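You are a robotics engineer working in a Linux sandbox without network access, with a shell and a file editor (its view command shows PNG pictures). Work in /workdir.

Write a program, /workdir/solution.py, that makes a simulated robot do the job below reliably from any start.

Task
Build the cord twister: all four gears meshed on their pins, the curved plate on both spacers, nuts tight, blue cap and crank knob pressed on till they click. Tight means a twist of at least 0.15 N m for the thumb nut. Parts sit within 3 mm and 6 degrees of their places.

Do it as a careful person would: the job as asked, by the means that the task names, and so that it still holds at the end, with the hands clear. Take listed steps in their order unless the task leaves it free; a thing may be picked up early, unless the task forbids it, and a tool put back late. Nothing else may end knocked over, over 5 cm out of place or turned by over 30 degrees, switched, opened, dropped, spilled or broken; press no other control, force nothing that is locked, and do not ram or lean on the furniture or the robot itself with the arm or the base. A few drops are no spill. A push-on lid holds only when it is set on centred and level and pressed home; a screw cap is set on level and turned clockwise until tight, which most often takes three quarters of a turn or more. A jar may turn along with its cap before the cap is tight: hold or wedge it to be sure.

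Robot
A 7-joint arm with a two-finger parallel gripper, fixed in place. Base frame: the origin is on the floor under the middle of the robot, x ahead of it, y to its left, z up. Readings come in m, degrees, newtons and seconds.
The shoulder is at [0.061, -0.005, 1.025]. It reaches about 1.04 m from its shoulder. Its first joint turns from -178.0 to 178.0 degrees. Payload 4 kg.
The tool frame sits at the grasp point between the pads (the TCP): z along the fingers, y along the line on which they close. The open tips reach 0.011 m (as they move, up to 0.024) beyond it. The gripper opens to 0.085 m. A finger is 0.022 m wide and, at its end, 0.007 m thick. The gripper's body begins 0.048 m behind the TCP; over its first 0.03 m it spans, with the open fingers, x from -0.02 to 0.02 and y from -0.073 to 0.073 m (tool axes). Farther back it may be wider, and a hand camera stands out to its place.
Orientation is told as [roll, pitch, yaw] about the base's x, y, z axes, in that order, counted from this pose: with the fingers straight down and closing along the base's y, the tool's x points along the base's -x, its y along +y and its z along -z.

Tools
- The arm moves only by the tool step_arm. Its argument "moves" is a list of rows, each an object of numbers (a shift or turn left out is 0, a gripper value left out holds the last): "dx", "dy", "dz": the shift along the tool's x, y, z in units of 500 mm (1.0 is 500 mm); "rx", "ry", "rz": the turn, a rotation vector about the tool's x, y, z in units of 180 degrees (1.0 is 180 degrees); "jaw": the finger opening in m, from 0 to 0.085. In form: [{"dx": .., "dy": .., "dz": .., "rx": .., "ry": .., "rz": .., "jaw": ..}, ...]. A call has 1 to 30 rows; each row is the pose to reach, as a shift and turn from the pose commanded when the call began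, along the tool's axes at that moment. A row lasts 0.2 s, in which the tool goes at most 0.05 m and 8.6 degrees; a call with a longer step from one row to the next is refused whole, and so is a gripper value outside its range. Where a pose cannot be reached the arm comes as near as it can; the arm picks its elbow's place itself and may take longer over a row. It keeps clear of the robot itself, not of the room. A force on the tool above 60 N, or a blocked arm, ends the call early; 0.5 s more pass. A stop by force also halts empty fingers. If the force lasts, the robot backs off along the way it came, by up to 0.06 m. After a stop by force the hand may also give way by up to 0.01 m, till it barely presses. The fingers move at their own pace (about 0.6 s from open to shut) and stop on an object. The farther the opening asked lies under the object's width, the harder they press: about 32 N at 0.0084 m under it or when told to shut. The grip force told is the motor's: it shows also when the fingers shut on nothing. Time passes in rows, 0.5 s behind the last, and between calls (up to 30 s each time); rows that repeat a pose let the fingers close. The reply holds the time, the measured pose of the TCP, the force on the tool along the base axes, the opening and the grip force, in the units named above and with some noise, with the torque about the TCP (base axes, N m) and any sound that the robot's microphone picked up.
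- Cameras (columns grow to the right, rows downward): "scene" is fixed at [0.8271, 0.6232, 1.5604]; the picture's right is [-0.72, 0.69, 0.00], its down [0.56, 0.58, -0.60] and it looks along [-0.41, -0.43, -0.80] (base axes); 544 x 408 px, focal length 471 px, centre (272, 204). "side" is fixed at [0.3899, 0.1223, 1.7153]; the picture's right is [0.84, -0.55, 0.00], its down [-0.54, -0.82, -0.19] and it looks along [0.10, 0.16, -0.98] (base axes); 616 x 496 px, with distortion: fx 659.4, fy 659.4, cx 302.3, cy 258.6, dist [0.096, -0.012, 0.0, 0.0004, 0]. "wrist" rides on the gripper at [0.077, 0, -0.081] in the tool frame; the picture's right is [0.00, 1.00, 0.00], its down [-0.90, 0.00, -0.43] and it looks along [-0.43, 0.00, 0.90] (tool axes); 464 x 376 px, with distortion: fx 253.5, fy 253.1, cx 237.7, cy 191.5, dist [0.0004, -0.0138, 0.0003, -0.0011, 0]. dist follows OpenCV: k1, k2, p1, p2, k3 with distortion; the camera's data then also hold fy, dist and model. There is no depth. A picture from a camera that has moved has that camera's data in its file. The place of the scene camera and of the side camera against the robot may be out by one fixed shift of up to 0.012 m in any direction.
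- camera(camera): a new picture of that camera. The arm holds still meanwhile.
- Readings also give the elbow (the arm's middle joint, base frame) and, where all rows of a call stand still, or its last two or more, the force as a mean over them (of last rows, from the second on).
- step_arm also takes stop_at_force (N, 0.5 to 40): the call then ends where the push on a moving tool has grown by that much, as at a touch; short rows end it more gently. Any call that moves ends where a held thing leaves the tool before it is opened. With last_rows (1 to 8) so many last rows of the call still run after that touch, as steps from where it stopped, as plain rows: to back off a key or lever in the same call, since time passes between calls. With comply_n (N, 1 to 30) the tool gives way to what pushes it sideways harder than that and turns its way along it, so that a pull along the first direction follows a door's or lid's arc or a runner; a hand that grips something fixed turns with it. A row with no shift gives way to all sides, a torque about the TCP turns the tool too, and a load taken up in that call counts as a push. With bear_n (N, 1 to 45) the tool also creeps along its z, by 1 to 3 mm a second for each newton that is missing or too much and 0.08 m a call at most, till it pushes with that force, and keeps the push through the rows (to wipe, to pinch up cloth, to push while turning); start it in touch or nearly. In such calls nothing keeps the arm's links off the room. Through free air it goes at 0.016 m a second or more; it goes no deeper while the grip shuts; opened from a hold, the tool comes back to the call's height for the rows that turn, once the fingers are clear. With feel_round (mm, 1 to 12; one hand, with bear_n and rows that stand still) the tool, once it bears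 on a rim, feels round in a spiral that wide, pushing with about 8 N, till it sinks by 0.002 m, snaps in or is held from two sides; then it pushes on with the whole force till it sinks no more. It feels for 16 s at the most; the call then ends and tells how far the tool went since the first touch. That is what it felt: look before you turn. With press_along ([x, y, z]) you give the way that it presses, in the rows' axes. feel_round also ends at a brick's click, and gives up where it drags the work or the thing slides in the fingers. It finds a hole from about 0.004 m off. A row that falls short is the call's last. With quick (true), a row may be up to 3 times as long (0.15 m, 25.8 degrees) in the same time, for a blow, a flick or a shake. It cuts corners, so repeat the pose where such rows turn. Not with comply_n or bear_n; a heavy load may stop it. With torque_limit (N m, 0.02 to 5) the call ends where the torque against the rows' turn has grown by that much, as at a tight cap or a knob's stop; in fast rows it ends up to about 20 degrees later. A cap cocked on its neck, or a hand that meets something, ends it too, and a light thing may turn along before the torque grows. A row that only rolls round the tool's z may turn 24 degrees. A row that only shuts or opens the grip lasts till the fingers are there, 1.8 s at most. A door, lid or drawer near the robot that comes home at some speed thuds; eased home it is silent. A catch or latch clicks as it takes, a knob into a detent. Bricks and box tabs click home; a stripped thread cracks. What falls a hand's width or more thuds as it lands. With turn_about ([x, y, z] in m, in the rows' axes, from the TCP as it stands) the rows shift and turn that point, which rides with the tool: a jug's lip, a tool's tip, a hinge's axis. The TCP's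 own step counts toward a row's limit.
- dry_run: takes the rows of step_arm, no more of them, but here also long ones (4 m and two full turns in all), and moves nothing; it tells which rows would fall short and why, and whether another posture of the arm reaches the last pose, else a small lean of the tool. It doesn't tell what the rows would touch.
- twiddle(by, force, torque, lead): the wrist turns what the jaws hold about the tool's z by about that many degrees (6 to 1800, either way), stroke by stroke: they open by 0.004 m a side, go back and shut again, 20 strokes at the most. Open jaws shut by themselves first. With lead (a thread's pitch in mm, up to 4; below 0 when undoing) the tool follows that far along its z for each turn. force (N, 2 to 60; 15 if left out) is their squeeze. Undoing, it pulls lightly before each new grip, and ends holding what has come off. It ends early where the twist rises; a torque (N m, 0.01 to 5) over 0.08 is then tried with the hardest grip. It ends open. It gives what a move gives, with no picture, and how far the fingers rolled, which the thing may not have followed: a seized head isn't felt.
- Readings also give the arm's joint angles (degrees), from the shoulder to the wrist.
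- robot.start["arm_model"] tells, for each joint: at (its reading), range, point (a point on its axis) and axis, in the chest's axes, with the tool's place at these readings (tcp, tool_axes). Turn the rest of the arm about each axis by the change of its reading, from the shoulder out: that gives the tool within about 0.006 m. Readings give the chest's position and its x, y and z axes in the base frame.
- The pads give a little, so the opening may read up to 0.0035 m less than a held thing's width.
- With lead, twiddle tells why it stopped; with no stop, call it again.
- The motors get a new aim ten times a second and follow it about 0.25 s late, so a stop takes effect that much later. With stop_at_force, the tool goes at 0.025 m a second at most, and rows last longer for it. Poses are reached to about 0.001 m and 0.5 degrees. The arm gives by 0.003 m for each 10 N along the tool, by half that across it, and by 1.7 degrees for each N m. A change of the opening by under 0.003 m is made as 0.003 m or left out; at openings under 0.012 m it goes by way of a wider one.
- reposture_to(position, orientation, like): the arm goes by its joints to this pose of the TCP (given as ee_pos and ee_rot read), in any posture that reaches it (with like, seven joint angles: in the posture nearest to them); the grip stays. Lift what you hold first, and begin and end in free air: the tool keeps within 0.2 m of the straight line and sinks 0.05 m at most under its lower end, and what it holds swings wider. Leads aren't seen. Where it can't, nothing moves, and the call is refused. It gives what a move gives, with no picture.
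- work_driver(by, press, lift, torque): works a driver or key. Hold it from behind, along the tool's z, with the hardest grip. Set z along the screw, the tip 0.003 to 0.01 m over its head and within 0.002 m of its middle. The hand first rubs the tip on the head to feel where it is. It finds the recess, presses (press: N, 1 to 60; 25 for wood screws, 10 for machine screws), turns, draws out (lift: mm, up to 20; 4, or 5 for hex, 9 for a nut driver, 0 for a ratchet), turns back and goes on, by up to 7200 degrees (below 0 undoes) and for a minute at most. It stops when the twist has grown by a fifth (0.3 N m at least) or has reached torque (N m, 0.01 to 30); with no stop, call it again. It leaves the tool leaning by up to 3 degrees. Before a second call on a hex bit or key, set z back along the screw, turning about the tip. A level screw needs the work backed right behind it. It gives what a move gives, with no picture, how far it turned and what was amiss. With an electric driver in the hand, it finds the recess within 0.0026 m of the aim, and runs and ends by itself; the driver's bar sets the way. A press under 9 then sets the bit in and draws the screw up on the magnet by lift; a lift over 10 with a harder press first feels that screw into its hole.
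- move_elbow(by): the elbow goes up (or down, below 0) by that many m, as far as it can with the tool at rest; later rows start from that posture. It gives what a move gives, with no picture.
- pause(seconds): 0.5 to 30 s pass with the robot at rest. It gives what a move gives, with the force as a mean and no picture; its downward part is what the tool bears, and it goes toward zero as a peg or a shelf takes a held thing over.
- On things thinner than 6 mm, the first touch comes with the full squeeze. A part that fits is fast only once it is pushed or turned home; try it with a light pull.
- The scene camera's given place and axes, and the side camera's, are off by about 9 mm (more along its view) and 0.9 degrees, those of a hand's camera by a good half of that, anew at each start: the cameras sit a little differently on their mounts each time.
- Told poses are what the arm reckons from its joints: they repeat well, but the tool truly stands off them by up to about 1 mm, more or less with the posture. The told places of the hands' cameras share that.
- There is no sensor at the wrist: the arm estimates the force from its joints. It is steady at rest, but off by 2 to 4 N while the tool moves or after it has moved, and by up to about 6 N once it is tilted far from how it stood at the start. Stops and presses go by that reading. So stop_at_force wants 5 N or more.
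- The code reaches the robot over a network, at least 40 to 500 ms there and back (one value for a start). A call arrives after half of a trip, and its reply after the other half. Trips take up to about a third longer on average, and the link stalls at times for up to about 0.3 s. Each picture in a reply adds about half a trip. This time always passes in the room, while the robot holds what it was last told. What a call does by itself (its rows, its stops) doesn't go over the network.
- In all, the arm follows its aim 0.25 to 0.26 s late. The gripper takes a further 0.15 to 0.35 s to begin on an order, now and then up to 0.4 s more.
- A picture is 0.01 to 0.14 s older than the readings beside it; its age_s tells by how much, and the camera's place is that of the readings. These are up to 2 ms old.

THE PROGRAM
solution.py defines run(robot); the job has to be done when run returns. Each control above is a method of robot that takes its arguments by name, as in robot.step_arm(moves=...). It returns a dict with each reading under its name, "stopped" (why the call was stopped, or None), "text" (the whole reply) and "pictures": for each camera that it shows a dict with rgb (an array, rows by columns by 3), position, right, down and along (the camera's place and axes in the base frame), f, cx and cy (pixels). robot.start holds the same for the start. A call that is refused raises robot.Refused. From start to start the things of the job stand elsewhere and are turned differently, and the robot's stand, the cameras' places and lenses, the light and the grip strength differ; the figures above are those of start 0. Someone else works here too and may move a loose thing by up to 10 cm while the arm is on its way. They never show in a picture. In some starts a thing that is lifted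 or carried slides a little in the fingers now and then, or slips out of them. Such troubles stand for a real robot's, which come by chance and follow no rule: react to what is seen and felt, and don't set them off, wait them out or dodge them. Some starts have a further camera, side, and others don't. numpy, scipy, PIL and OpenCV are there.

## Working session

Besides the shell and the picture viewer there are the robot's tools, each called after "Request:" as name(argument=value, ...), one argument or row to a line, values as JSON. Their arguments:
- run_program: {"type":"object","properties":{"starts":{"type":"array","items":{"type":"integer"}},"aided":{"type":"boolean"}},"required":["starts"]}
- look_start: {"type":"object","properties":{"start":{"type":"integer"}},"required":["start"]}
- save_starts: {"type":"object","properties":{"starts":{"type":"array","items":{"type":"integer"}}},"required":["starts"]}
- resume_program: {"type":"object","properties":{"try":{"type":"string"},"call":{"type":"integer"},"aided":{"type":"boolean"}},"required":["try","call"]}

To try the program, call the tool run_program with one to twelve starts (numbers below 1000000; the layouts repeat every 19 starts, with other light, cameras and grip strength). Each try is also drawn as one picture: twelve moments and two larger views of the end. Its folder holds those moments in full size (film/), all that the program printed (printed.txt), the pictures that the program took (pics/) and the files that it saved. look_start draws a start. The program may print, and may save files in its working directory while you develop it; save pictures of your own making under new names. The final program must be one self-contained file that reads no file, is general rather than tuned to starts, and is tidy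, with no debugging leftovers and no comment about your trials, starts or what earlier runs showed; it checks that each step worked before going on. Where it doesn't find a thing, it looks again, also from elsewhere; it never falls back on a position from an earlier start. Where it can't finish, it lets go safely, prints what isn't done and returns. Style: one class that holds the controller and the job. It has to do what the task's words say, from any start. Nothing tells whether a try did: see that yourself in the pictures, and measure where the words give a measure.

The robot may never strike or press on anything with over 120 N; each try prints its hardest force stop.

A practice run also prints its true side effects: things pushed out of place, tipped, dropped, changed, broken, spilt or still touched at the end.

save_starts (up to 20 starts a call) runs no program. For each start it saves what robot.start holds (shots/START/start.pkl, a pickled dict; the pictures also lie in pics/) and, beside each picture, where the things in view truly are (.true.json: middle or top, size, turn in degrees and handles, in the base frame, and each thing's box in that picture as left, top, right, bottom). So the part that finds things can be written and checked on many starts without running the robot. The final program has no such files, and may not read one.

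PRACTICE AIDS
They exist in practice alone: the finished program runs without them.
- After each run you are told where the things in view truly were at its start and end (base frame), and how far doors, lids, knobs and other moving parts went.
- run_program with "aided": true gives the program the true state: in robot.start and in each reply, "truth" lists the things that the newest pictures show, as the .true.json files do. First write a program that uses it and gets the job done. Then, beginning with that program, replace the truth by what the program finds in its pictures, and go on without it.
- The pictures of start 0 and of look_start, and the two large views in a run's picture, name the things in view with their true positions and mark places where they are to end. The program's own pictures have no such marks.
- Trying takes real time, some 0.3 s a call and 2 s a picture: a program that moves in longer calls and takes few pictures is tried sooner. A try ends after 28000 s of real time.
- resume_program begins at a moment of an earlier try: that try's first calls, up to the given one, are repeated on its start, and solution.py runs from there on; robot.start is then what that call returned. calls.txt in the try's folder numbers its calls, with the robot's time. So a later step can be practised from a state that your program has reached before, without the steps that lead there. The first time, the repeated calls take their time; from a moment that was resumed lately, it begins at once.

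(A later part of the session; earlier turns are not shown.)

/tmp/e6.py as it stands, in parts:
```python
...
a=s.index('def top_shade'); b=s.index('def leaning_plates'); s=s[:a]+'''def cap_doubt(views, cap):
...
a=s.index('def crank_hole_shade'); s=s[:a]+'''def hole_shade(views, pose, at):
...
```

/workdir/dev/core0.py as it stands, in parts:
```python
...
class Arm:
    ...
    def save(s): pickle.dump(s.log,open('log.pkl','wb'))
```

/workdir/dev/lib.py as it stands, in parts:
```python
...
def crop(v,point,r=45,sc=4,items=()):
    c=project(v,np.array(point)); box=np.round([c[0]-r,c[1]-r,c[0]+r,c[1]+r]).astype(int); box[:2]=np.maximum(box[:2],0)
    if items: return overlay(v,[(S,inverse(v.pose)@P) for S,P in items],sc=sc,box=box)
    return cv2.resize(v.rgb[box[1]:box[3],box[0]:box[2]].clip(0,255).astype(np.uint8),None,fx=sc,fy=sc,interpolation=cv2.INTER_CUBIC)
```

Request:
run_program(
  starts=[412,413,414,415,416,417,418,419,420,421,422,423],
)

```text
start 412: the program ran to its end; ended at 1215 s after 548 calls; force stops 0; side effects: none; picture: runs/032_start412/film.png
truly, at the start (base frame, m): twister base middle [0.544, 0.359, 0.788], turned -136.0 degrees; big red gear middle [0.499, 0.569, 0.77], turned 116.0 degrees; white hook gear middle [0.689, 0.301, 0.782], turned -45.0 degrees; white hook gear middle [0.646, 0.132, 0.782], turned 59.0 degrees; white hook gear middle [0.573, 0.21, 0.782], turned -124.0 degrees; black spacer middle [0.599, 0.288, 0.766], turned 35.0 degrees; black spacer middle [0.408, 0.322, 0.758], turned 138.0 degrees; curved keeper plate middle [0.718, 0.223, 0.77], turned -135.0 degrees; thumb nut middle [0.483, 0.25, 0.758], turned 14.0 degrees; thumb nut middle [0.783, 0.134, 0.757], turned -64.0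 degrees; blue hub cap middle [0.36, 0.401, 0.766], turned 180.0 degrees; crank knob middle [0.336, 0.524, 0.759], turned -179.0 degrees; grey felt board middle [0.555, 0.343, 0.76], turned -45.0 degrees; winder crank middle [0.711, 0.457, 0.837], turned to 0.0 degrees (shut 0.0, open 360.0)
truly, at the end (base frame, m): twister base middle [0.545, 0.36, 0.788], turned -136.0 degrees; big red gear middle [0.537, 0.368, 0.796], turned 143.0 degrees; white hook gear middle [0.536, 0.316, 0.805], turned -59.0 degrees; white hook gear middle [0.573, 0.331, 0.805], turned -160.0 degrees; white hook gear middle [0.589, 0.367, 0.805], turned 174.0 degrees; black spacer middle [0.496, 0.333, 0.788], turned 133.0 degrees; black spacer middle [0.574, 0.407, 0.788], turned -14.0 degrees; curved keeper plate middle [0.555, 0.35, 0.798], turned -136.0 degrees; thumb nut middle [0.574, 0.408, 0.808], turned -130.0 degrees; thumb nut middle [0.496, 0.333, 0.808], turned 66.0 degrees; blue hub cap middle [0.537, 0.368, 0.818], turned 103.0 degrees; crank knob middle [0.518, 0.383, 0.813], turned 152.0 degrees; grey felt board middle [0.556, 0.344, 0.76], turned -45.0 degrees; winder crank middle [0.711, 0.457, 0.837], turned to 0.0 degrees (shut 0.0, open 360.0); counter key middle [0.614, 0.518, 0.807], slid to -0.0 (shut 0.0, open 0.005); number wheel middle [0.595, 0.531, 0.777], turned to -0.0 degrees (shut 0.0, open 360.0)
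truly, parts that move: winder crank turns from 0 (shut) to 360 (open) degrees: 0 at the start, 0 to 0 on the way, 0 at the end; counter key slides from 0 (shut) to 5 (open) mm: -0 at the start, -0 to -0 on the way, -0 at the end; number wheel turns from 0 (shut) to 360 (open) degrees: -0 at the start, -0 to -0 on the way, -0 at the end; yellow weft row slides from 0 (shut) to 90 (open) mm: 60 at the start, 60 to 60 on the way, 60 at the end; winder spindle turns from 0 (shut) to 360 (open) degrees: 0 at the start, 0 to 0 on the way, 0 at the end; kitchen scale tare button slides from 0 (shut) to 2 (open) mm: -0 at the start, -0 to -0 on the way, -0 at the end
The cord twister is built.

start 413: the program ran to its end; ended at 1315 s after 628 calls; force stops 0; side effects: none; picture: runs/032_start413/film.png
truly, at the start (base frame, m): twister base middle [0.592, 0.328, 0.788], turned -46.0 degrees; big red gear middle [0.464, 0.433, 0.773], turned -100.0 degrees; white hook gear middle [0.732, 0.057, 0.773], turned 19.0 degrees; white hook gear middle [0.84, 0.134, 0.773], turned 91.0 degrees; white hook gear middle [0.664, 0.415, 0.778], turned -4.0 degrees; black spacer middle [0.301, 0.432, 0.757], turned 80.0 degrees; black spacer middle [0.491, 0.289, 0.766], turned -145.0 degrees; curved keeper plate middle [0.748, 0.201, 0.77], turned -136.0 degrees; thumb nut middle [0.673, 0.246, 0.766], turned -2.0 degrees; thumb nut middle [0.662, 0.137, 0.766], turned 85.0 degrees; blue hub cap middle [0.517, 0.538, 0.766], turned 158.0 degrees; crank knob middle [0.339, 0.477, 0.758], turned 71.0 degrees; sponge middle [0.092, 0.714, 0.766]; grey felt board middle [0.587, 0.323, 0.76], turned -46.0 degrees
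truly, at the end (base frame, m): twister base middle [0.594, 0.327, 0.788], turned -46.0 degrees; big red gear middle [0.585, 0.319, 0.796], turned -135.0 degrees; white hook gear middle [0.586, 0.37, 0.805], turned -112.0 degrees; white hook gear middle [0.637, 0.318, 0.805], turned 52.0 degrees; white hook gear middle [0.622, 0.355, 0.805], turned -13.0 degrees; black spacer middle [0.62, 0.279, 0.788], turned -16.0 degrees; black spacer middle [0.545, 0.356, 0.788], turned 22.0 degrees; curved keeper plate middle [0.603, 0.336, 0.798], turned -46.0 degrees; thumb nut middle [0.62, 0.278, 0.808], turned 31.0 degrees; thumb nut middle [0.546, 0.356, 0.808], turned 85.0 degrees; blue hub cap middle [0.585, 0.319, 0.818], turned 143.0 degrees; crank knob middle [0.568, 0.302, 0.813], turned -138.0 degrees; grey felt board middle [0.588, 0.323, 0.76], turned -46.0 degrees; winder crank middle [0.747, 0.421, 0.837], turned to 0.0 degrees (shut 0.0, open 360.0); counter key middle [0.649, 0.482, 0.807], slid to -0.0 (shut 0.0, open 0.005); number wheel middle [0.631, 0.495, 0.777], turned to -0.0 degrees (shut 0.0, open 360.0)
truly, parts that move: counter key slides from 0 (shut) to 5 (open) mm: -0 at the start, -0 to -0 on the way, -0 at the end; number wheel turns from 0 (shut) to 360 (open) degrees: -0 at the start, -0 to -0 on the way, -0 at the end; winder crank turns from 0 (shut) to 360 (open) degrees: 0 at the start, 0 to 0 on the way, 0 at the end; winder spindle turns from 0 (shut) to 360 (open) degrees: 0 at the start, 0 to 0 on the way, 0 at the end; kitchen scale tare button slides from 0 (shut) to 2 (open) mm: -0 at the start, -0 to -0 on the way, -0 at the end; yellow weft row slides from 0 (shut) to 90 (open) mm: 60 at the start, 60 to 60 on the way, 60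 at the end
white hook gear: the white hook gear slipped out of the fingers
black spacer: the black spacer didn't go down
The cord twister is built.

start 414: the program ran to its end; ended at 1225 s after 638 calls; force stops 0; side effects: none; picture: runs/032_start414/film.png
truly, at the start (base frame, m): twister base middle [0.569, 0.429, 0.788], turned -162.0 degrees; big red gear middle [0.477, 0.541, 0.773], turned 135.0 degrees; white hook gear middle [0.689, 0.372, 0.782], turned -45.0 degrees; white hook gear middle [0.717, 0.162, 0.773], turned 125.0 degrees; white hook gear middle [0.79, 0.241, 0.773], turned -141.0 degrees; black spacer middle [0.287, 0.511, 0.758], turned 43.0 degrees; black spacer middle [0.427, 0.487, 0.766], turned 120.0 degrees; curved keeper plate middle [0.718, 0.294, 0.77], turned -135.0 degrees; thumb nut middle [0.828, 0.279, 0.757], turned 178.0 degrees; thumb nut middle [0.611, 0.194, 0.759], turned 6.0 degrees; blue hub cap middle [0.442, 0.619, 0.766], turned -80.0 degrees; crank knob middle [0.254, 0.54, 0.758], turned -125.0 degrees
truly, at the end (base frame, m): twister base middle [0.568, 0.427, 0.788], turned -162.0 degrees; big red gear middle [0.564, 0.438, 0.796], turned 96.0 degrees; white hook gear middle [0.58, 0.39, 0.805], turned -174.0 degrees; white hook gear middle [0.611, 0.415, 0.805], turned 89.0 degrees; white hook gear middle [0.541, 0.393, 0.805], turned -40.0 degrees; black spacer middle [0.615, 0.458, 0.788], turned -52.0 degrees; black spacer middle [0.512, 0.426, 0.788], turned 20.0 degrees; curved keeper plate middle [0.573, 0.415, 0.798], turned -162.0 degrees; thumb nut middle [0.615, 0.458, 0.808], turned 101.0 degrees; thumb nut middle [0.512, 0.425, 0.808], turned 73.0 degrees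; blue hub cap middle [0.564, 0.439, 0.818], turned -173.0 degrees; crank knob middle [0.562, 0.463, 0.813], turned 157.0 degrees; grey felt board middle [0.555, 0.414, 0.76], turned -45.0 degrees; winder crank middle [0.711, 0.528, 0.837], turned to 0.0 degrees (shut 0.0, open 360.0); counter key middle [0.614, 0.589, 0.807], slid to -0.0 (shut 0.0, open 0.005); number wheel middle [0.595, 0.601, 0.777], turned to -0.0 degrees (shut 0.0, open 360.0)
truly, parts that move: counter key slides from 0 (shut) to 5 (open) mm: -0 at the start, -0 to -0 on the way, -0 at the end; number wheel turns from 0 (shut) to 360 (open) degrees: -0 at the start, -0 to -0 on the way, -0 at the end; winder crank turns from 0 (shut) to 360 (open) degrees: 0 at the start, 0 to 0 on the way, 0 at the end; yellow weft row slides from 0 (shut) to 90 (open) mm: 60 at the start, 60 to 60 on the way, 60 at the end; winder spindle turns from 0 (shut) to 360 (open) degrees: 0 at the start, 0 to 0 on the way, 0 at the end; kitchen scale tare button slides from 0 (shut) to 2 (open) mm: -0 at the start, -0 to -0 on the way, -0 at the end
black spacer: no black spacer was found that can be taken
crank knob: the crank knob isn't where it was
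The cord twister is built.

start 415: the program ran to its end; ended at 1226 s after 582 calls; force stops 0; side effects: none; picture: runs/032_start415/film.png
truly, at the start (base frame, m): twister base middle [0.489, 0.419, 0.788], turned -45.0 degrees; big red gear middle [0.193, 0.555, 0.764], turned -100.0 degrees; white hook gear middle [0.62, 0.121, 0.773], turned -79.0 degrees; white hook gear middle [0.313, 0.465, 0.782], turned 18.0 degrees; white hook gear middle [0.44, 0.285, 0.777], turned 132.0 degrees; black spacer middle [0.425, 0.571, 0.766], turned 113.0 degrees; black spacer middle [0.575, 0.458, 0.766], turned 3.0 degrees; curved keeper plate middle [0.647, 0.294, 0.77], turned -135.0 degrees; thumb nut middle [0.735, 0.246, 0.757], turned 75.0 degrees; thumb nut middle [0.59, 0.198, 0.766], turned -45.0 degrees; blue hub cap middle [0.535, 0.497, 0.766], turned -124.0 degrees; crank knob middle [0.482, 0.576, 0.762], turned 9.0 degrees; grey felt board middle [0.484, 0.414, 0.76], turned -45.0 degrees
truly, at the end (base frame, m): twister base middle [0.489, 0.419, 0.788], turned -45.0 degrees; big red gear middle [0.48, 0.41, 0.796], turned -134.0 degrees; white hook gear middle [0.48, 0.462, 0.805], turned -40.0 degrees; white hook gear middle [0.532, 0.41, 0.805], turned 156.0 degrees; white hook gear middle [0.517, 0.447, 0.805], turned 99.0 degrees; black spacer middle [0.516, 0.37, 0.788], turned 96.0 degrees; black spacer middle [0.44, 0.446, 0.788], turned -71.0 degrees; curved keeper plate middle [0.498, 0.428, 0.798], turned -45.0 degrees; thumb nut middle [0.44, 0.446, 0.808], turned -116.0 degrees; thumb nut middle [0.517, 0.37, 0.808], turned -118.0 degrees; blue hub cap middle [0.48, 0.41, 0.818], turned -168.0 degrees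; crank knob middle [0.463, 0.393, 0.813], turned -126.0 degrees; grey felt board middle [0.484, 0.414, 0.76], turned -45.0 degrees; winder crank middle [0.64, 0.528, 0.837], turned to 0.0 degrees (shut 0.0, open 360.0); counter key middle [0.543, 0.589, 0.807], slid to -0.0 (shut 0.0, open 0.005); number wheel middle [0.524, 0.601, 0.777], turned to -0.0 degrees (shut 0.0, open 360.0)
truly, parts that move: counter key slides from 0 (shut) to 5 (open) mm: -0 at the start, -0 to -0 on the way, -0 at the end; number wheel turns from 0 (shut) to 360 (open) degrees: 0 at the start, 0 to 0 on the way, -0 at the end; winder crank turns from 0 (shut) to 360 (open) degrees: 0 at the start, 0 to 0 on the way, 0 at the end; yellow weft row slides from 0 (shut) to 90 (open) mm: 60 at the start, 60 to 60 on the way, 60 at the end; winder spindle turns from 0 (shut) to 360 (open) degrees: 0 at the start, 0 to 0 on the way, 0 at the end; kitchen scale tare button slides from 0 (shut) to 2 (open) mm: -0 at the start, -0 to -0 on the way, -0 at the end
white hook gear: no white hook gear was found that can be taken
The cord twister is built.

start 416: the program ran to its end; ended at 1085 s after 494 calls; force stops 0; side effects: none; picture: runs/032_start416/film.png
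truly, at the start (base frame, m): twister base middle [0.582, 0.166, 0.788], turned -177.0 degrees; big red gear middle [0.615, 0.285, 0.773], turned 90.0 degrees; white hook gear middle [0.659, 0.052, 0.782], turned 138.0 degrees; white hook gear middle [0.571, 0.056, 0.782], turned -30.0 degrees; white hook gear middle [0.461, 0.026, 0.777], turned 54.0 degrees; black spacer middle [0.495, 0.339, 0.766], turned -170.0 degrees; black spacer middle [0.555, 0.429, 0.757], turned -109.0 degrees; curved keeper plate middle [0.613, -0.06, 0.77], turned -180.0 degrees; thumb nut middle [0.49, 0.264, 0.766], turned -122.0 degrees; thumb nut middle [0.696, -0.157, 0.757], turned -44.0 degrees; blue hub cap middle [0.684, 0.38, 0.766], turned 17.0 degrees; crank knob middle [0.582, 0.388, 0.767], turned 98.0 degrees; grey felt board middle [0.581, 0.14, 0.76], turned -90.0 degrees; winder crank middle [0.776, 0.12, 0.837], turned to 0.0 degrees (shut 0.0, open 360.0)
truly, at the end (base frame, m): twister base middle [0.581, 0.165, 0.788], turned -177.0 degrees; big red gear middle [0.581, 0.177, 0.796], turned 94.0 degrees; white hook gear middle [0.547, 0.138, 0.805], turned 139.0 degrees; white hook gear middle [0.584, 0.125, 0.805], turned -106.0 degrees; white hook gear middle [0.62, 0.143, 0.805], turned 50.0 degrees; black spacer middle [0.527, 0.177, 0.788], turned -171.0 degrees; black spacer middle [0.635, 0.183, 0.788], turned -154.0 degrees; curved keeper plate middle [0.583, 0.152, 0.798], turned -177.0 degrees; thumb nut middle [0.527, 0.177, 0.808], turned 44.0 degrees; thumb nut middle [0.634, 0.183, 0.808], turned -3.0 degrees; blue hub cap middle [0.581, 0.177, 0.818], turned -69.0 degrees; crank knob middle [0.579, 0.201, 0.813], turned -68.0 degrees; grey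 felt board middle [0.582, 0.139, 0.76], turned -90.0 degrees; winder crank middle [0.776, 0.12, 0.837], turned to 0.0 degrees (shut 0.0, open 360.0); counter key middle [0.75, 0.232, 0.807], slid to -0.0 (shut 0.0, open 0.005); number wheel middle [0.746, 0.254, 0.777], turned to -0.0 degrees (shut 0.0, open 360.0)
truly, parts that move: winder crank turns from 0 (shut) to 360 (open) degrees: 0 at the start, 0 to 0 on the way, 0 at the end; counter key slides from 0 (shut) to 5 (open) mm: -0 at the start, -0 to -0 on the way, -0 at the end; number wheel turns from 0 (shut) to 360 (open) degrees: -0 at the start, -0 to -0 on the way, -0 at the end; yellow weft row slides from 0 (shut) to 90 (open) mm: 60 at the start, 60 to 60 on the way, 60 at the end; winder spindle turns from 0 (shut) to 360 (open) degrees: 0 at the start, 0 to 0 on the way, 0 at the end; kitchen scale tare button slides from 0 (shut) to 2 (open) mm: -0 at the start, -0 to -0 on the way, -0 at the end
The cord twister is built.

start 417: the program ran to its end; ended at 1136 s after 540 calls; force stops 0; side effects: none; picture: runs/032_start417/film.png
truly, at the start (base frame, m): twister base middle [0.528, 0.313, 0.788], turned -44.0 degrees; big red gear middle [0.451, 0.485, 0.773], turned -41.0 degrees; white hook gear middle [0.657, 0.346, 0.778], turned 142.0 degrees; white hook gear middle [0.46, 0.233, 0.782], turned 67.0 degrees; white hook gear middle [0.52, 0.146, 0.778], turned 154.0 degrees; black spacer middle [0.351, 0.373, 0.766], turned -43.0 degrees; black spacer middle [0.267, 0.452, 0.757], turned -15.0 degrees; curved keeper plate middle [0.688, 0.19, 0.77], turned -134.0 degrees; thumb nut middle [0.617, 0.381, 0.762], turned -45.0 degrees; thumb nut middle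 [0.424, 0.283, 0.766], turned -75.0 degrees; blue hub cap middle [0.298, 0.548, 0.757], turned -33.0 degrees; crank knob middle [0.43, 0.659, 0.759], turned -99.0 degrees; grey felt board middle [0.523, 0.308, 0.76], turned -44.0 degrees
truly, at the end (base frame, m): twister base middle [0.529, 0.312, 0.788], turned -44.0 degrees; big red gear middle [0.521, 0.303, 0.796], turned -135.0 degrees; white hook gear middle [0.556, 0.341, 0.805], turned 64.0 degrees; white hook gear middle [0.52, 0.356, 0.805], turned -179.0 degrees; white hook gear middle [0.572, 0.304, 0.805], turned -90.0 degrees; black spacer middle [0.557, 0.264, 0.788], turned 32.0 degrees; black spacer middle [0.48, 0.34, 0.788], turned 89.0 degrees; curved keeper plate middle [0.538, 0.322, 0.798], turned -44.0 degrees; thumb nut middle [0.48, 0.339, 0.808], turned 10.0 degrees; thumb nut middle [0.557, 0.264, 0.808], turned -5.0 degrees; blue hub cap middle [0.52, 0.304, 0.818], turned -77.0 degrees; crank knob middle [0.503, 0.286, 0.813], turned -7.0 degrees; grey felt board middle [0.524, 0.308, 0.76], turned -44.0 degrees; winder crank middle [0.676, 0.422, 0.837], turned to 0.0 degrees (shut 0.0, open 360.0); counter key middle [0.578, 0.482, 0.807], slid to -0.0 (shut 0.0, open 0.005); number wheel middle [0.56, 0.495, 0.777], turned to -0.0 degrees (shut 0.0, open 360.0)
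truly, parts that move: counter key slides from 0 (shut) to 5 (open) mm: -0 at the start, -0 to -0 on the way, -0 at the end; number wheel turns from 0 (shut) to 360 (open) degrees: -0 at the start, -0 to -0 on the way, -0 at the end; winder crank turns from 0 (shut) to 360 (open) degrees: 0 at the start, 0 to 0 on the way, 0 at the end; yellow weft row slides from 0 (shut) to 90 (open) mm: 60 at the start, 60 to 60 on the way, 60 at the end; winder spindle turns from 0 (shut) to 360 (open) degrees: 0 at the start, 0 to 0 on the way, 0 at the end; kitchen scale tare button slides from 0 (shut) to 2 (open) mm: -0 at the start, -0 to -0 on the way, -0 at the end
The cord twister is built.

start 418: the program ran to its end; ended at 1140 s after 546 calls; force stops 0; side effects: none; picture: runs/032_start418/film.png
truly, at the start (base frame, m): twister base middle [0.525, 0.383, 0.788], turned -45.0 degrees; big red gear middle [0.442, 0.601, 0.773], turned -62.0 degrees; white hook gear middle [0.614, 0.304, 0.782], turned 165.0 degrees; white hook gear middle [0.738, 0.176, 0.773], turned -89.0 degrees; white hook gear middle [0.472, 0.259, 0.778], turned -40.0 degrees; black spacer middle [0.66, 0.4, 0.757], turned -173.0 degrees; black spacer middle [0.416, 0.482, 0.766], turned 80.0 degrees; curved keeper plate middle [0.682, 0.258, 0.77], turned -135.0 degrees; thumb nut middle [0.351, 0.382, 0.758], turned -17.0 degrees; thumb nut middle [0.56, 0.204, 0.766], turned -58.0 degrees; blue hub cap middle [0.295, 0.455, 0.766], turned -131.0 degrees; crank knob middle [0.528, 0.539, 0.758], turned 61.0 degrees; grey felt board middle [0.52, 0.379, 0.76], turned -45.0 degrees
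truly, at the end (base frame, m): twister base middle [0.524, 0.383, 0.788], turned -45.0 degrees; big red gear middle [0.516, 0.375, 0.796], turned -122.0 degrees; white hook gear middle [0.516, 0.426, 0.805], turned -169.0 degrees; white hook gear middle [0.568, 0.375, 0.805], turned -9.0 degrees; white hook gear middle [0.552, 0.411, 0.805], turned 1.0 degrees; black spacer middle [0.552, 0.335, 0.788], turned 72.0 degrees; black spacer middle [0.476, 0.41, 0.788], turned 176.0 degrees; curved keeper plate middle [0.534, 0.393, 0.798], turned -45.0 degrees; thumb nut middle [0.552, 0.335, 0.808], turned -89.0 degrees; thumb nut middle [0.476, 0.411, 0.808], turned 151.0 degrees; blue hub cap middle [0.516, 0.375, 0.818], turned 104.0 degrees; crank knob middle [0.503, 0.354, 0.813], turned 129.0 degrees; grey felt board middle [0.52, 0.379, 0.76], turned -45.0 degrees; winder crank middle [0.676, 0.492, 0.837], turned to 0.0 degrees (shut 0.0, open 360.0); counter key middle [0.578, 0.553, 0.807], slid to -0.0 (shut 0.0, open 0.005); number wheel middle [0.56, 0.566, 0.777], turned to -0.0 degrees (shut 0.0, open 360.0)
truly, parts that move: counter key slides from 0 (shut) to 5 (open) mm: -0 at the start, -0 to -0 on the way, -0 at the end; number wheel turns from 0 (shut) to 360 (open) degrees: -0 at the start, -0 to -0 on the way, -0 at the end; winder crank turns from 0 (shut) to 360 (open) degrees: 0 at the start, 0 to 0 on the way, 0 at the end; yellow weft row slides from 0 (shut) to 90 (open) mm: 60 at the start, 60 to 60 on the way, 60 at the end; winder spindle turns from 0 (shut) to 360 (open) degrees: 0 at the start, 0 to 0 on the way, 0 at the end; kitchen scale tare button slides from 0 (shut) to 2 (open) mm: -0 at the start, -0 to -0 on the way, -0 at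 the end
The cord twister is built.

start 419: the program ran to its end; ended at 1216 s after 624 calls; force stops 0; side effects: none; picture: runs/032_start419/film.png
truly, at the start (base frame, m): twister base middle [0.525, 0.383, 0.788], turned -45.0 degrees; big red gear middle [0.409, 0.491, 0.773], turned 16.0 degrees; white hook gear middle [0.461, 0.29, 0.782], turned -55.0 degrees; white hook gear middle [0.572, 0.202, 0.782], turned -33.0 degrees; white hook gear middle [0.748, 0.169, 0.773], turned -139.0 degrees; black spacer middle [0.246, 0.506, 0.757], turned 12.0 degrees; black spacer middle [0.377, 0.651, 0.757], turned -154.0 degrees; curved keeper plate middle [0.682, 0.258, 0.77], turned -135.0 degrees; thumb nut middle [0.642, 0.129, 0.762], turned 46.0 degrees; thumb nut middle [0.595, 0.462, 0.761], turned -30.0 degrees; blue hub cap middle [0.351, 0.437, 0.766], turned 71.0 degrees; crank knob middle [0.433, 0.35, 0.767], turned 63.0 degrees
truly, at the end (base frame, m): twister base middle [0.524, 0.383, 0.788], turned -45.0 degrees; big red gear middle [0.516, 0.375, 0.796], turned -135.0 degrees; white hook gear middle [0.516, 0.426, 0.805], turned 0.0 degrees; white hook gear middle [0.552, 0.411, 0.805], turned -80.0 degrees; white hook gear middle [0.567, 0.375, 0.805], turned -18.0 degrees; black spacer middle [0.475, 0.41, 0.788], turned 111.0 degrees; black spacer middle [0.552, 0.335, 0.788], turned 139.0 degrees; curved keeper plate middle [0.534, 0.392, 0.798], turned -45.0 degrees; thumb nut middle [0.552, 0.334, 0.808], turned 66.0 degrees; thumb nut middle [0.476, 0.411, 0.808], turned 146.0 degrees; blue hub cap middle [0.516, 0.375, 0.818], turned -19.0 degrees; crank knob middle [0.499, 0.357, 0.813], turned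 -106.0 degrees; grey felt board middle [0.52, 0.379, 0.76], turned -45.0 degrees; winder crank middle [0.676, 0.492, 0.837], turned to 0.0 degrees (shut 0.0, open 360.0); counter key middle [0.578, 0.553, 0.807], slid to -0.0 (shut 0.0, open 0.005); number wheel middle [0.56, 0.566, 0.777], turned to -0.0 degrees (shut 0.0, open 360.0)
truly, parts that move: counter key slides from 0 (shut) to 5 (open) mm: -0 at the start, -0 to -0 on the way, -0 at the end; number wheel turns from 0 (shut) to 360 (open) degrees: -0 at the start, -0 to -0 on the way, -0 at the end; winder crank turns from 0 (shut) to 360 (open) degrees: 0 at the start, 0 to 0 on the way, 0 at the end; yellow weft row slides from 0 (shut) to 90 (open) mm: 60 at the start, 60 to 60 on the way, 60 at the end; winder spindle turns from 0 (shut) to 360 (open) degrees: 0 at the start, 0 to 0 on the way, 0 at the end; kitchen scale tare button slides from 0 (shut) to 2 (open) mm: -0 at the start, -0 to -0 on the way, -0 at the end
blue hub cap: the blue hub cap slipped out of the fingers
The cord twister is built.

start 420: the program ran to its end; ended at 1337 s after 572 calls; force stops 0; side effects: none; picture: runs/032_start420/film.png
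truly, at the start (base frame, m): twister base middle [0.525, 0.383, 0.788], turned -45.0 degrees; big red gear middle [0.272, 0.564, 0.764], turned 40.0 degrees; white hook gear middle [0.675, 0.363, 0.782], turned 138.0 degrees; white hook gear middle [0.331, 0.419, 0.782], turned -133.0 degrees; white hook gear middle [0.61, 0.459, 0.778], turned 162.0 degrees; black spacer middle [0.382, 0.659, 0.757], turned 25.0 degrees; black spacer middle [0.34, 0.628, 0.757], turned -172.0 degrees; curved keeper plate middle [0.682, 0.258, 0.77], turned -135.0 degrees; thumb nut middle [0.755, 0.19, 0.757], turned 75.0 degrees; thumb nut middle [0.655, 0.149, 0.761], turned -8.0 degrees; blue hub cap middle [0.421, 0.538, 0.766], turned 159.0 degrees; crank knob middle [0.546, 0.494, 0.765], turned 47.0 degrees
truly, at the end (base frame, m): twister base middle [0.524, 0.384, 0.788], turned -45.0 degrees; big red gear middle [0.516, 0.375, 0.796], turned -134.0 degrees; white hook gear middle [0.568, 0.375, 0.805], turned 18.0 degrees; white hook gear middle [0.516, 0.427, 0.805], turned -71.0 degrees; white hook gear middle [0.552, 0.412, 0.805], turned 138.0 degrees; black spacer middle [0.476, 0.411, 0.788], turned -13.0 degrees; black spacer middle [0.552, 0.336, 0.788], turned 148.0 degrees; curved keeper plate middle [0.534, 0.393, 0.798], turned -45.0 degrees; thumb nut middle [0.552, 0.335, 0.808], turned -9.0 degrees; thumb nut middle [0.476, 0.411, 0.808], turned -13.0 degrees; blue hub cap middle [0.516, 0.375, 0.818], turned 112.0 degrees; crank knob middle [0.499, 0.358, 0.813], turned 172.0 degrees; grey felt board middle [0.52, 0.379, 0.76], turned -45.0 degrees; winder crank middle [0.676, 0.492, 0.837], turned to 0.0 degrees (shut 0.0, open 360.0); counter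 key middle [0.578, 0.553, 0.807], slid to -0.0 (shut 0.0, open 0.005); number wheel middle [0.56, 0.566, 0.777], turned to -0.0 degrees (shut 0.0, open 360.0)
truly, parts that move: counter key slides from 0 (shut) to 5 (open) mm: -0 at the start, -0 to -0 on the way, -0 at the end; number wheel turns from 0 (shut) to 360 (open) degrees: -0 at the start, -0 to -0 on the way, -0 at the end; winder crank turns from 0 (shut) to 360 (open) degrees: 0 at the start, 0 to 0 on the way, 0 at the end; yellow weft row slides from 0 (shut) to 90 (open) mm: 60 at the start, 60 to 60 on the way, 60 at the end; winder spindle turns from 0 (shut) to 360 (open) degrees: 0 at the start, 0 to 0 on the way, 0 at the end; kitchen scale tare button slides from 0 (shut) to 2 (open) mm: -0 at the start, -0 to -0 on the way, -0 at the end
big red gear: the big red gear slipped out of the fingers
big red gear: the big red gear slipped out of the fingers
The cord twister is built.

start 421: the program ran to its end; ended at 1095 s after 497 calls; force stops 0; side effects: none; picture: runs/032_start421/film.png
truly, at the start (base frame, m): twister base middle [0.601, 0.303, 0.788], turned -44.0 degrees; big red gear middle [0.482, 0.562, 0.77], turned -162.0 degrees; white hook gear middle [0.504, 0.245, 0.782], turned -73.0 degrees; white hook gear middle [0.684, 0.21, 0.782], turned -44.0 degrees; white hook gear middle [0.593, 0.172, 0.782], turned 98.0 degrees; black spacer middle [0.712, 0.323, 0.766], turned 162.0 degrees; black spacer middle [0.438, 0.464, 0.766], turned -49.0 degrees; curved keeper plate middle [0.76, 0.179, 0.77], turned -134.0 degrees; thumb nut middle [0.671, 0.362, 0.766], turned -120.0 degrees; thumb nut middle [0.667, 0.093, 0.766], turned -30.0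 degrees; blue hub cap middle [0.617, 0.411, 0.766], turned -166.0 degrees; crank knob middle [0.372, 0.488, 0.758], turned -67.0 degrees; grey felt board middle [0.596, 0.298, 0.76], turned -44.0 degrees; counter key middle [0.649, 0.483, 0.807], slid to -0.0 (shut 0.0, open 0.005); winder crank middle [0.746, 0.422, 0.837], turned to 0.0 degrees (shut 0.0, open 360.0); number wheel middle [0.63, 0.495, 0.777], turned to -0.0 degrees (shut 0.0, open 360.0)
truly, at the end (base frame, m): twister base middle [0.601, 0.302, 0.788], turned -44.0 degrees; big red gear middle [0.593, 0.294, 0.796], turned -147.0 degrees; white hook gear middle [0.63, 0.33, 0.805], turned -125.0 degrees; white hook gear middle [0.645, 0.294, 0.805], turned 82.0 degrees; white hook gear middle [0.593, 0.346, 0.805], turned 174.0 degrees; black spacer middle [0.553, 0.329, 0.788], turned -151.0 degrees; black spacer middle [0.629, 0.254, 0.788], turned 28.0 degrees; curved keeper plate middle [0.611, 0.312, 0.798], turned -45.0 degrees; thumb nut middle [0.552, 0.329, 0.808], turned -66.0 degrees; thumb nut middle [0.629, 0.254, 0.808], turned -151.0 degrees; blue hub cap middle [0.593, 0.294, 0.818], turned 118.0 degrees; crank knob middle [0.573, 0.28, 0.813], turned -116.0 degrees; grey felt board middle [0.596, 0.298, 0.76], turned -44.0 degrees; winder crank middle [0.746, 0.422, 0.837], turned to 0.0 degrees (shut 0.0, open 360.0); counter key middle [0.649, 0.483, 0.807], slid to -0.0 (shut 0.0, open 0.005); number wheel middle [0.63, 0.495, 0.777], turned to -0.0 degrees (shut 0.0, open 360.0)
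truly, parts that move: counter key slides from 0 (shut) to 5 (open) mm: -0 at the start, -0 to -0 on the way, -0 at the end; winder crank turns from 0 (shut) to 360 (open) degrees: 0 at the start, 0 to 0 on the way, 0 at the end; number wheel turns from 0 (shut) to 360 (open) degrees: -0 at the start, -0 to -0 on the way, -0 at the end; winder spindle turns from 0 (shut) to 360 (open) degrees: 0 at the start, 0 to 0 on the way, 0 at the end; kitchen scale tare button slides from 0 (shut) to 2 (open) mm: -0 at the start, -0 to -0 on the way, -0 at the end
The cord twister is built.

start 422: the program ran to its end; ended at 1221 s after 513 calls; force stops 0; side effects: none; picture: runs/032_start422/film.png
truly, at the start (base frame, m): twister base middle [0.525, 0.383, 0.788], turned -45.0 degrees; big red gear middle [0.292, 0.588, 0.764], turned -43.0 degrees; white hook gear middle [0.698, 0.123, 0.773], turned -21.0 degrees; white hook gear middle [0.551, 0.174, 0.777], turned 163.0 degrees; white hook gear middle [0.667, 0.374, 0.782], turned -129.0 degrees; black spacer middle [0.432, 0.353, 0.766], turned 96.0 degrees; black spacer middle [0.447, 0.598, 0.766], turned 51.0 degrees; curved keeper plate middle [0.682, 0.258, 0.77], turned -135.0 degrees; thumb nut middle [0.559, 0.253, 0.766], turned -52.0 degrees; thumb nut middle [0.625, 0.163, 0.766], turned -45.0 degrees; blue hub cap middle [0.36, 0.483, 0.766], turned 172.0 degrees; crank knob middle [0.37, 0.654, 0.759], turned 29.0 degrees; grey felt board middle [0.52, 0.379, 0.76], turned -45.0 degrees; counter key middle [0.578, 0.553, 0.807], slid to -0.0 (shut 0.0, open 0.005); winder crank middle [0.676, 0.492, 0.837], turned to 0.0 degrees (shut 0.0, open 360.0); number wheel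 middle [0.56, 0.566, 0.777], turned to -0.0 degrees (shut 0.0, open 360.0)
truly, at the end (base frame, m): twister base middle [0.525, 0.383, 0.788], turned -45.0 degrees; big red gear middle [0.517, 0.375, 0.796], turned -137.0 degrees; white hook gear middle [0.568, 0.374, 0.805], turned 91.0 degrees; white hook gear middle [0.553, 0.411, 0.805], turned 64.0 degrees; white hook gear middle [0.517, 0.426, 0.805], turned -143.0 degrees; black spacer middle [0.476, 0.41, 0.788], turned -140.0 degrees; black spacer middle [0.552, 0.335, 0.788], turned 29.0 degrees; curved keeper plate middle [0.535, 0.393, 0.798], turned -45.0 degrees; thumb nut middle [0.476, 0.41, 0.808], turned -138.0 degrees; thumb nut middle [0.553, 0.334, 0.808], turned -113.0 degrees; blue hub cap middle [0.517, 0.374, 0.818], turned 168.0 degrees; crank knob middle [0.499, 0.358, 0.813], turned -140.0 degrees; grey felt board middle [0.52, 0.379, 0.76], turned -45.0 degrees; winder crank middle [0.676, 0.492, 0.837], turned to 0.0 degrees (shut 0.0, open 360.0); counter key middle [0.578, 0.553, 0.807], slid to -0.0 (shut 0.0, open 0.005); number wheel middle [0.56, 0.566, 0.777], turned to -0.0 degrees (shut 0.0, open 360.0)
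truly, parts that move: counter key slides from 0 (shut) to 5 (open) mm: -0 at the start, -0 to -0 on the way, -0 at the end; winder crank turns from 0 (shut) to 360 (open) degrees: 0 at the start, 0 to 0 on the way, 0 at the end; number wheel turns from 0 (shut) to 360 (open) degrees: -0 at the start, -0 to -0 on the way, -0 at the end; yellow weft row slides from 0 (shut) to 90 (open) mm: 60 at the start, 60 to 60 on the way, 60 at the end; winder spindle turns from 0 (shut) to 360 (open) degrees: 0 at the start, 0 to 0 on the way, 0 at the end; kitchen scale tare button slides from 0 (shut) to 2 (open) mm: -0 at the start, -0 to -0 on the way, -0 at the end
The cord twister is built.

start 423: the program ran to its end; ended at 1120 s after 510 calls; force stops 0; side effects: none; picture: runs/032_start423/film.png
truly, at the start (base frame, m): twister base middle [0.312, 0.525, 0.788], turned -45.0 degrees; big red gear middle [0.214, 0.729, 0.773], turned -110.0 degrees; white hook gear middle [0.382, 0.613, 0.778], turned -58.0 degrees; white hook gear middle [0.421, 0.554, 0.782], turned -157.0 degrees; white hook gear middle [0.279, 0.424, 0.782], turned -141.0 degrees; black spacer middle [0.156, 0.627, 0.766], turned 133.0 degrees; black spacer middle [0.095, 0.612, 0.766], turned -81.0 degrees; curved keeper plate middle [0.47, 0.4, 0.77], turned -135.0 degrees; thumb nut middle [0.412, 0.264, 0.761], turned 26.0 degrees; thumb nut middle [0.598, 0.395, 0.757], turned -122.0 degrees; blue hub cap middle [0.162, 0.493, 0.759], turned 117.0 degrees; crank knob middle [0.067, 0.653, 0.762], turned 18.0 degrees; grey felt board middle [0.307, 0.52, 0.76], turned -45.0 degrees
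truly, at the end (base frame, m): twister base middle [0.312, 0.525, 0.788], turned -45.0 degrees; big red gear middle [0.304, 0.517, 0.796], turned -125.0 degrees; white hook gear middle [0.304, 0.568, 0.805], turned -26.0 degrees; white hook gear middle [0.34, 0.553, 0.805], turned -142.0 degrees; white hook gear middle [0.356, 0.517, 0.805], turned -42.0 degrees; black spacer middle [0.34, 0.477, 0.788], turned -140.0 degrees; black spacer middle [0.264, 0.552, 0.788], turned -30.0 degrees; curved keeper plate middle [0.322, 0.535, 0.798], turned -45.0 degrees; thumb nut middle [0.264, 0.552, 0.808], turned -105.0 degrees; thumb nut middle [0.34, 0.476, 0.808], turned -31.0 degrees; blue hub cap middle [0.304, 0.516, 0.818], turned 11.0 degrees; crank knob middle [0.29, 0.497, 0.813], turned 75.0 degrees; grey felt board middle [0.308, 0.52, 0.76], turned -45.0 degrees; winder crank middle [0.464, 0.634, 0.837], turned to 0.0 degrees (shut 0.0, open 360.0); counter key middle [0.366, 0.695, 0.807], slid to -0.0 (shut 0.0, open 0.005); number wheel middle [0.347, 0.707, 0.777], turned to -0.0 degrees (shut 0.0, open 360.0)
truly, parts that move: winder crank turns from 0 (shut) to 360 (open) degrees: 0 at the start, 0 to 0 on the way, 0 at the end; counter key slides from 0 (shut) to 5 (open) mm: -0 at the start, -0 to -0 on the way, -0 at the end; number wheel turns from 0 (shut) to 360 (open) degrees: -0 at the start, -0 to -0 on the way, -0 at the end; yellow weft row slides from 0 (shut) to 90 (open) mm: 60 at the start, 60 to 60 on the way, 60 at the end; winder spindle turns from 0 (shut) to 360 (open) degrees: 0 at the start, 0 to 0 on the way, 0 at the end
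The cord twister is built.
```

```bash
cd /workdir; export OMP_NUM_THREADS=1; cmp solution.py dev/final_031.py && cmp solution.py runs/032_start423/solution.py && cmp solution.py runs/031_start400/solution.py && echo "same file as tried"; cat > /tmp/end032.txt <<'E'
412|545 360 788 -136|537 368 796 143|536 316 805 -59|573 331 805 -160|589 367 805 174|496 333 788|574 407 788|555 350 798 -136|574 408 808|496 333 808|537 368 818|518 383 813
413|594 327 788 -46|585 319 796 -135|586 370 805 -112|637 318 805 52|622 355 805 -13|620 279 788|545 356 788|603 336 798 -46|620 278 808|546 356 808|585 319 818|568 302 813
414|568 427 788 -162|564 438 796 96|580 390 805 -174|611 415 805 89|541 393 805 -40|615 458 788|512 426 788|573 415 798 -162|615 458 808|512 425 808|564 439 818|562 463 813
415|489 419 788 -45|480 410 796 -134|480 462 805 -40|532 410 805 156|517 447 805 99|516 370 788|440 446 788|498 428 798 -45|440 446 808|517 370 808|480 410 818|463 393 813
416|581 165 788 -177|581 177 796 94|547 138 805 139|584 125 805 -106|620 143 805 50|527 177 788|635 183 788|583 152 798 -177|527 177 808|634 183 808|581 177 818|579 201 813
417|529 312 788 -44|521 303 796 -135|556 341 805 64|520 356 805 -179|572 304 805 -90|557 264 788|480 340 788|538 322 798 -44|480 339 808|557 264 808|520 304 818|503 286 813
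418|524 383 788 -45|516 375 796 -122|516 426 805 -169|568 375 805 -9|552 411 805 1|552 335 788|476 410 788|534 393 798 -45|552 335 808|476 411 808|516 375 818|503 354 813
419|524 383 788 -45|516 375 796 -135|516 426 805 0|552 411 805 -80|567 375 805 -18|475 410 788|552 335 788|534 392 798 -45|552 334 808|476 411 808|516 375 818|499 357 813
420|524 384 788 -45|516 375 796 -134|568 375 805 18|516 427 805 -71|552 412 805 138|476 411 788|552 336 788|534 393 798 -45|552 335 808|476 411 808|516 375 818|499 358 813
421|601 302 788 -44|593 294 796 -147|630 330 805 -125|645 294 805 82|593 346 805 174|553 329 788|629 254 788|611 312 798 -45|552 329 808|629 254 808|593 294 818|573 280 813
422|525 383 788 -45|517 375 796 -137|568 374 805 91|553 411 805 64|517 426 805 -143|476 410 788|552 335 788|535 393 798 -45|476 410 808|553 334 808|517 374 818|499 358 813
423|312 525 788 -45|304 517 796 -125|304 568 805 -26|340 553 805 -142|356 517 805 -42|340 477 788|264 552 788|322 535 798 -45|264 552 808|340 476 808|304 516 818|290 497 813
E
python3 dev/chk.py < /tmp/end032.txt
for s in runs/031_start* runs/032_start*; do echo "$(basename $s): twiddles $(grep -c twiddle $s/calls.txt) | $(tr '\n' ';' < $s/printed.txt | cut -c1-260)"; done
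python3 - <<'E'
from PIL import Image,ImageDraw
import glob
ims=[]
for s in range(412,424):
    f=sorted(glob.glob(f'/workdir/runs/032_start{s}/pics/*wrist.png'))
    im=Image.open(f[-2]).convert('RGB').crop((112,40,372,280)).resize((325,300),Image.LANCZOS); ImageDraw.Draw(im).text((4,4),str(s),fill='yellow'); ims.append(im)
S=Image.new('RGB',(1300,900))
for i,im in enumerate(ims): S.paste(im,(325*(i%4),300*(i//4)))
S.save('/workdir/v/a.png')
E
```

```text
same file as tried
412 worst sideways 1.2 mm, height 0.0 mm; mesh [-0.4 -2.4 -1.4] plate turn 0.0
413 worst sideways 1.3 mm, height 0.0 mm; mesh [-0.6  1.4 -0.6] plate turn 0.0
414 worst sideways 1.6 mm, height 0.0 mm; mesh [-4.8 -2.8 -5.8] plate turn 0.0
415 worst sideways 0.8 mm, height 0.0 mm; mesh [-1.6 -3.6  2.4] plate turn 0.0
416 worst sideways 1.4 mm, height 0.0 mm; mesh [3.4 1.4 4.4] plate turn 0.0
417 worst sideways 1.2 mm, height 0.0 mm; mesh [-2.4 -2.4 -3.4] plate turn 0.0
418 worst sideways 0.9 mm, height 0.0 mm; mesh [6.2 4.2 5.2] plate turn 0.0
419 worst sideways 0.8 mm, height 0.0 mm; mesh [-0.  1. -0.] plate turn 0.0
420 worst sideways 0.9 mm, height 0.0 mm; mesh [2.4 3.4 5.4] plate turn 0.0
421 worst sideways 1.5 mm, height 0.0 mm; mesh [-4.2 -4.2 -2.2] plate turn -1.0
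422 worst sideways 0.9 mm, height 0.0 mm; mesh [-3.8 -3.8 -3.8] plate turn 0.0
423 worst sideways 0.9 mm, height 0.0 mm; mesh [-2. -1. -0.] plate turn 0.0
031_start400: twiddles 6 | crank knob: the fingers met something beside the crank knob;The cord twister is built.;
031_start401: twiddles 6 | big red gear: the big red gear slipped out of the fingers;The cord twister is built.;
031_start402: twiddles 6 | The cord twister is built.;
031_start403: twiddles 6 | black spacer: the black spacer slipped out of the fingers;The cord twister is built.;
031_start404: twiddles 6 | curved plate: the curved plate slipped out of the fingers;curved plate: the white hook gear is no longer on its pin;thumb nut: the fingers missed the thumb nut;thumb nut: the thumb nut didn't find its place;The cord twister is built.;
031_start405: twiddles 6 | The cord twister is built.;
031_start406: twiddles 6 | The cord twister is built.;
031_start407: twiddles 6 | The cord twister is built.;
031_start408: twiddles 6 | The cord twister is built.;
031_start409: twiddles 6 | The cord twister is built.;
031_start410: twiddles 6 | The cord twister is built.;
031_start411: twiddles 6 | The cord twister is built.;
032_start412: twiddles 6 | The cord twister is built.;
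032_start413: twiddles 6 | white hook gear: the white hook gear slipped out of the fingers;black spacer: the black spacer didn't go down;The cord twister is built.;
032_start414: twiddles 6 | black spacer: no black spacer was found that can be taken;crank knob: the crank knob isn't where it was;The cord twister is built.;
032_start415: twiddles 6 | white hook gear: no white hook gear was found that can be taken;The cord twister is built.;
032_start416: twiddles 6 | The cord twister is built.;
032_start417: twiddles 6 | The cord twister is built.;
032_start418: twiddles 6 | The cord twister is built.;
032_start419: twiddles 6 | blue hub cap: the blue hub cap slipped out of the fingers;The cord twister is built.;
032_start420: twiddles 6 | big red gear: the big red gear slipped out of the fingers;big red gear: the big red gear slipped out of the fingers;The cord twister is built.;
032_start421: twiddles 6 | The cord twister is built.;
032_start422: twiddles 6 | The cord twister is built.;
032_start423: twiddles 6 | The cord twister is built.;
```

View /workdir/v/a.png

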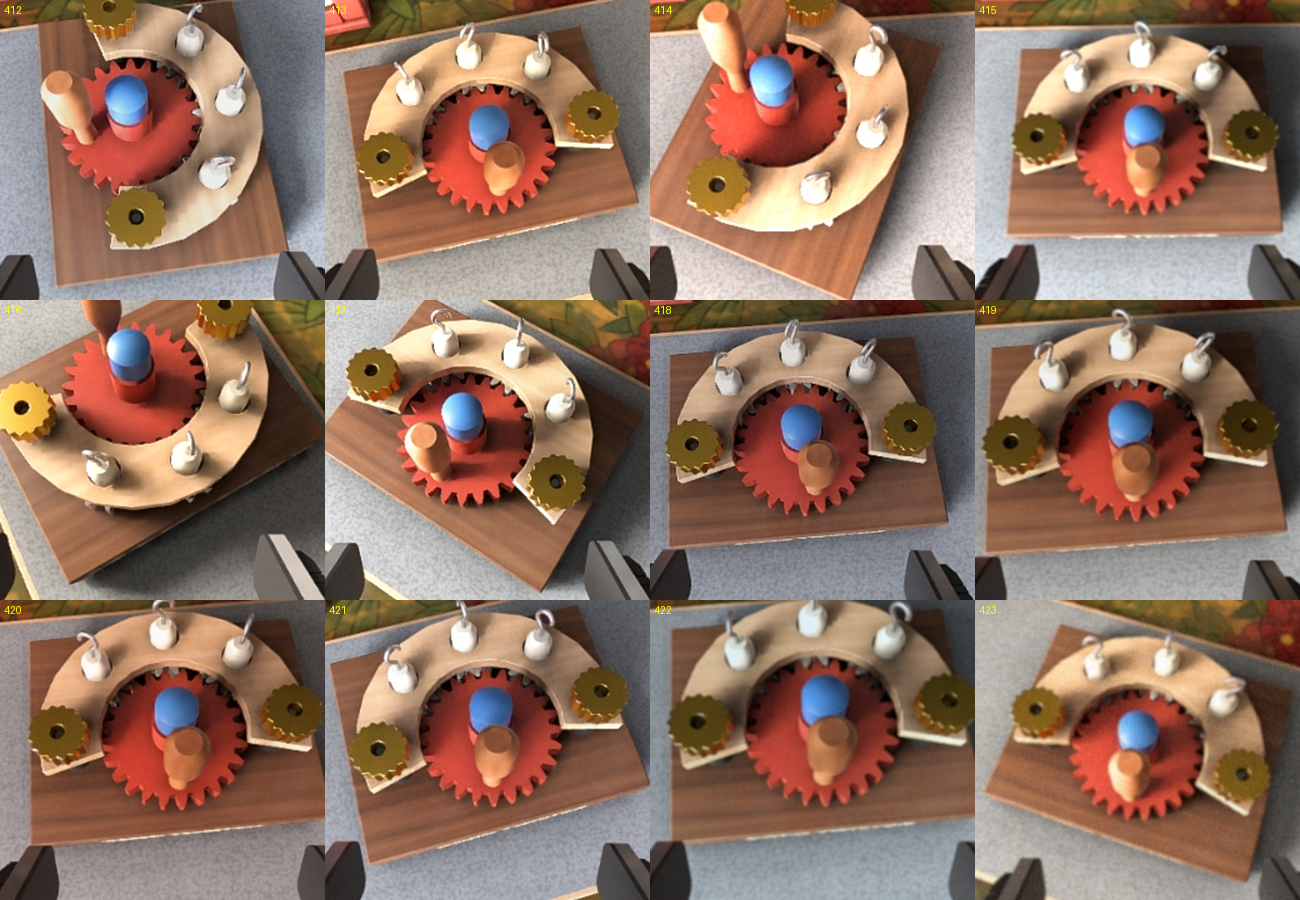

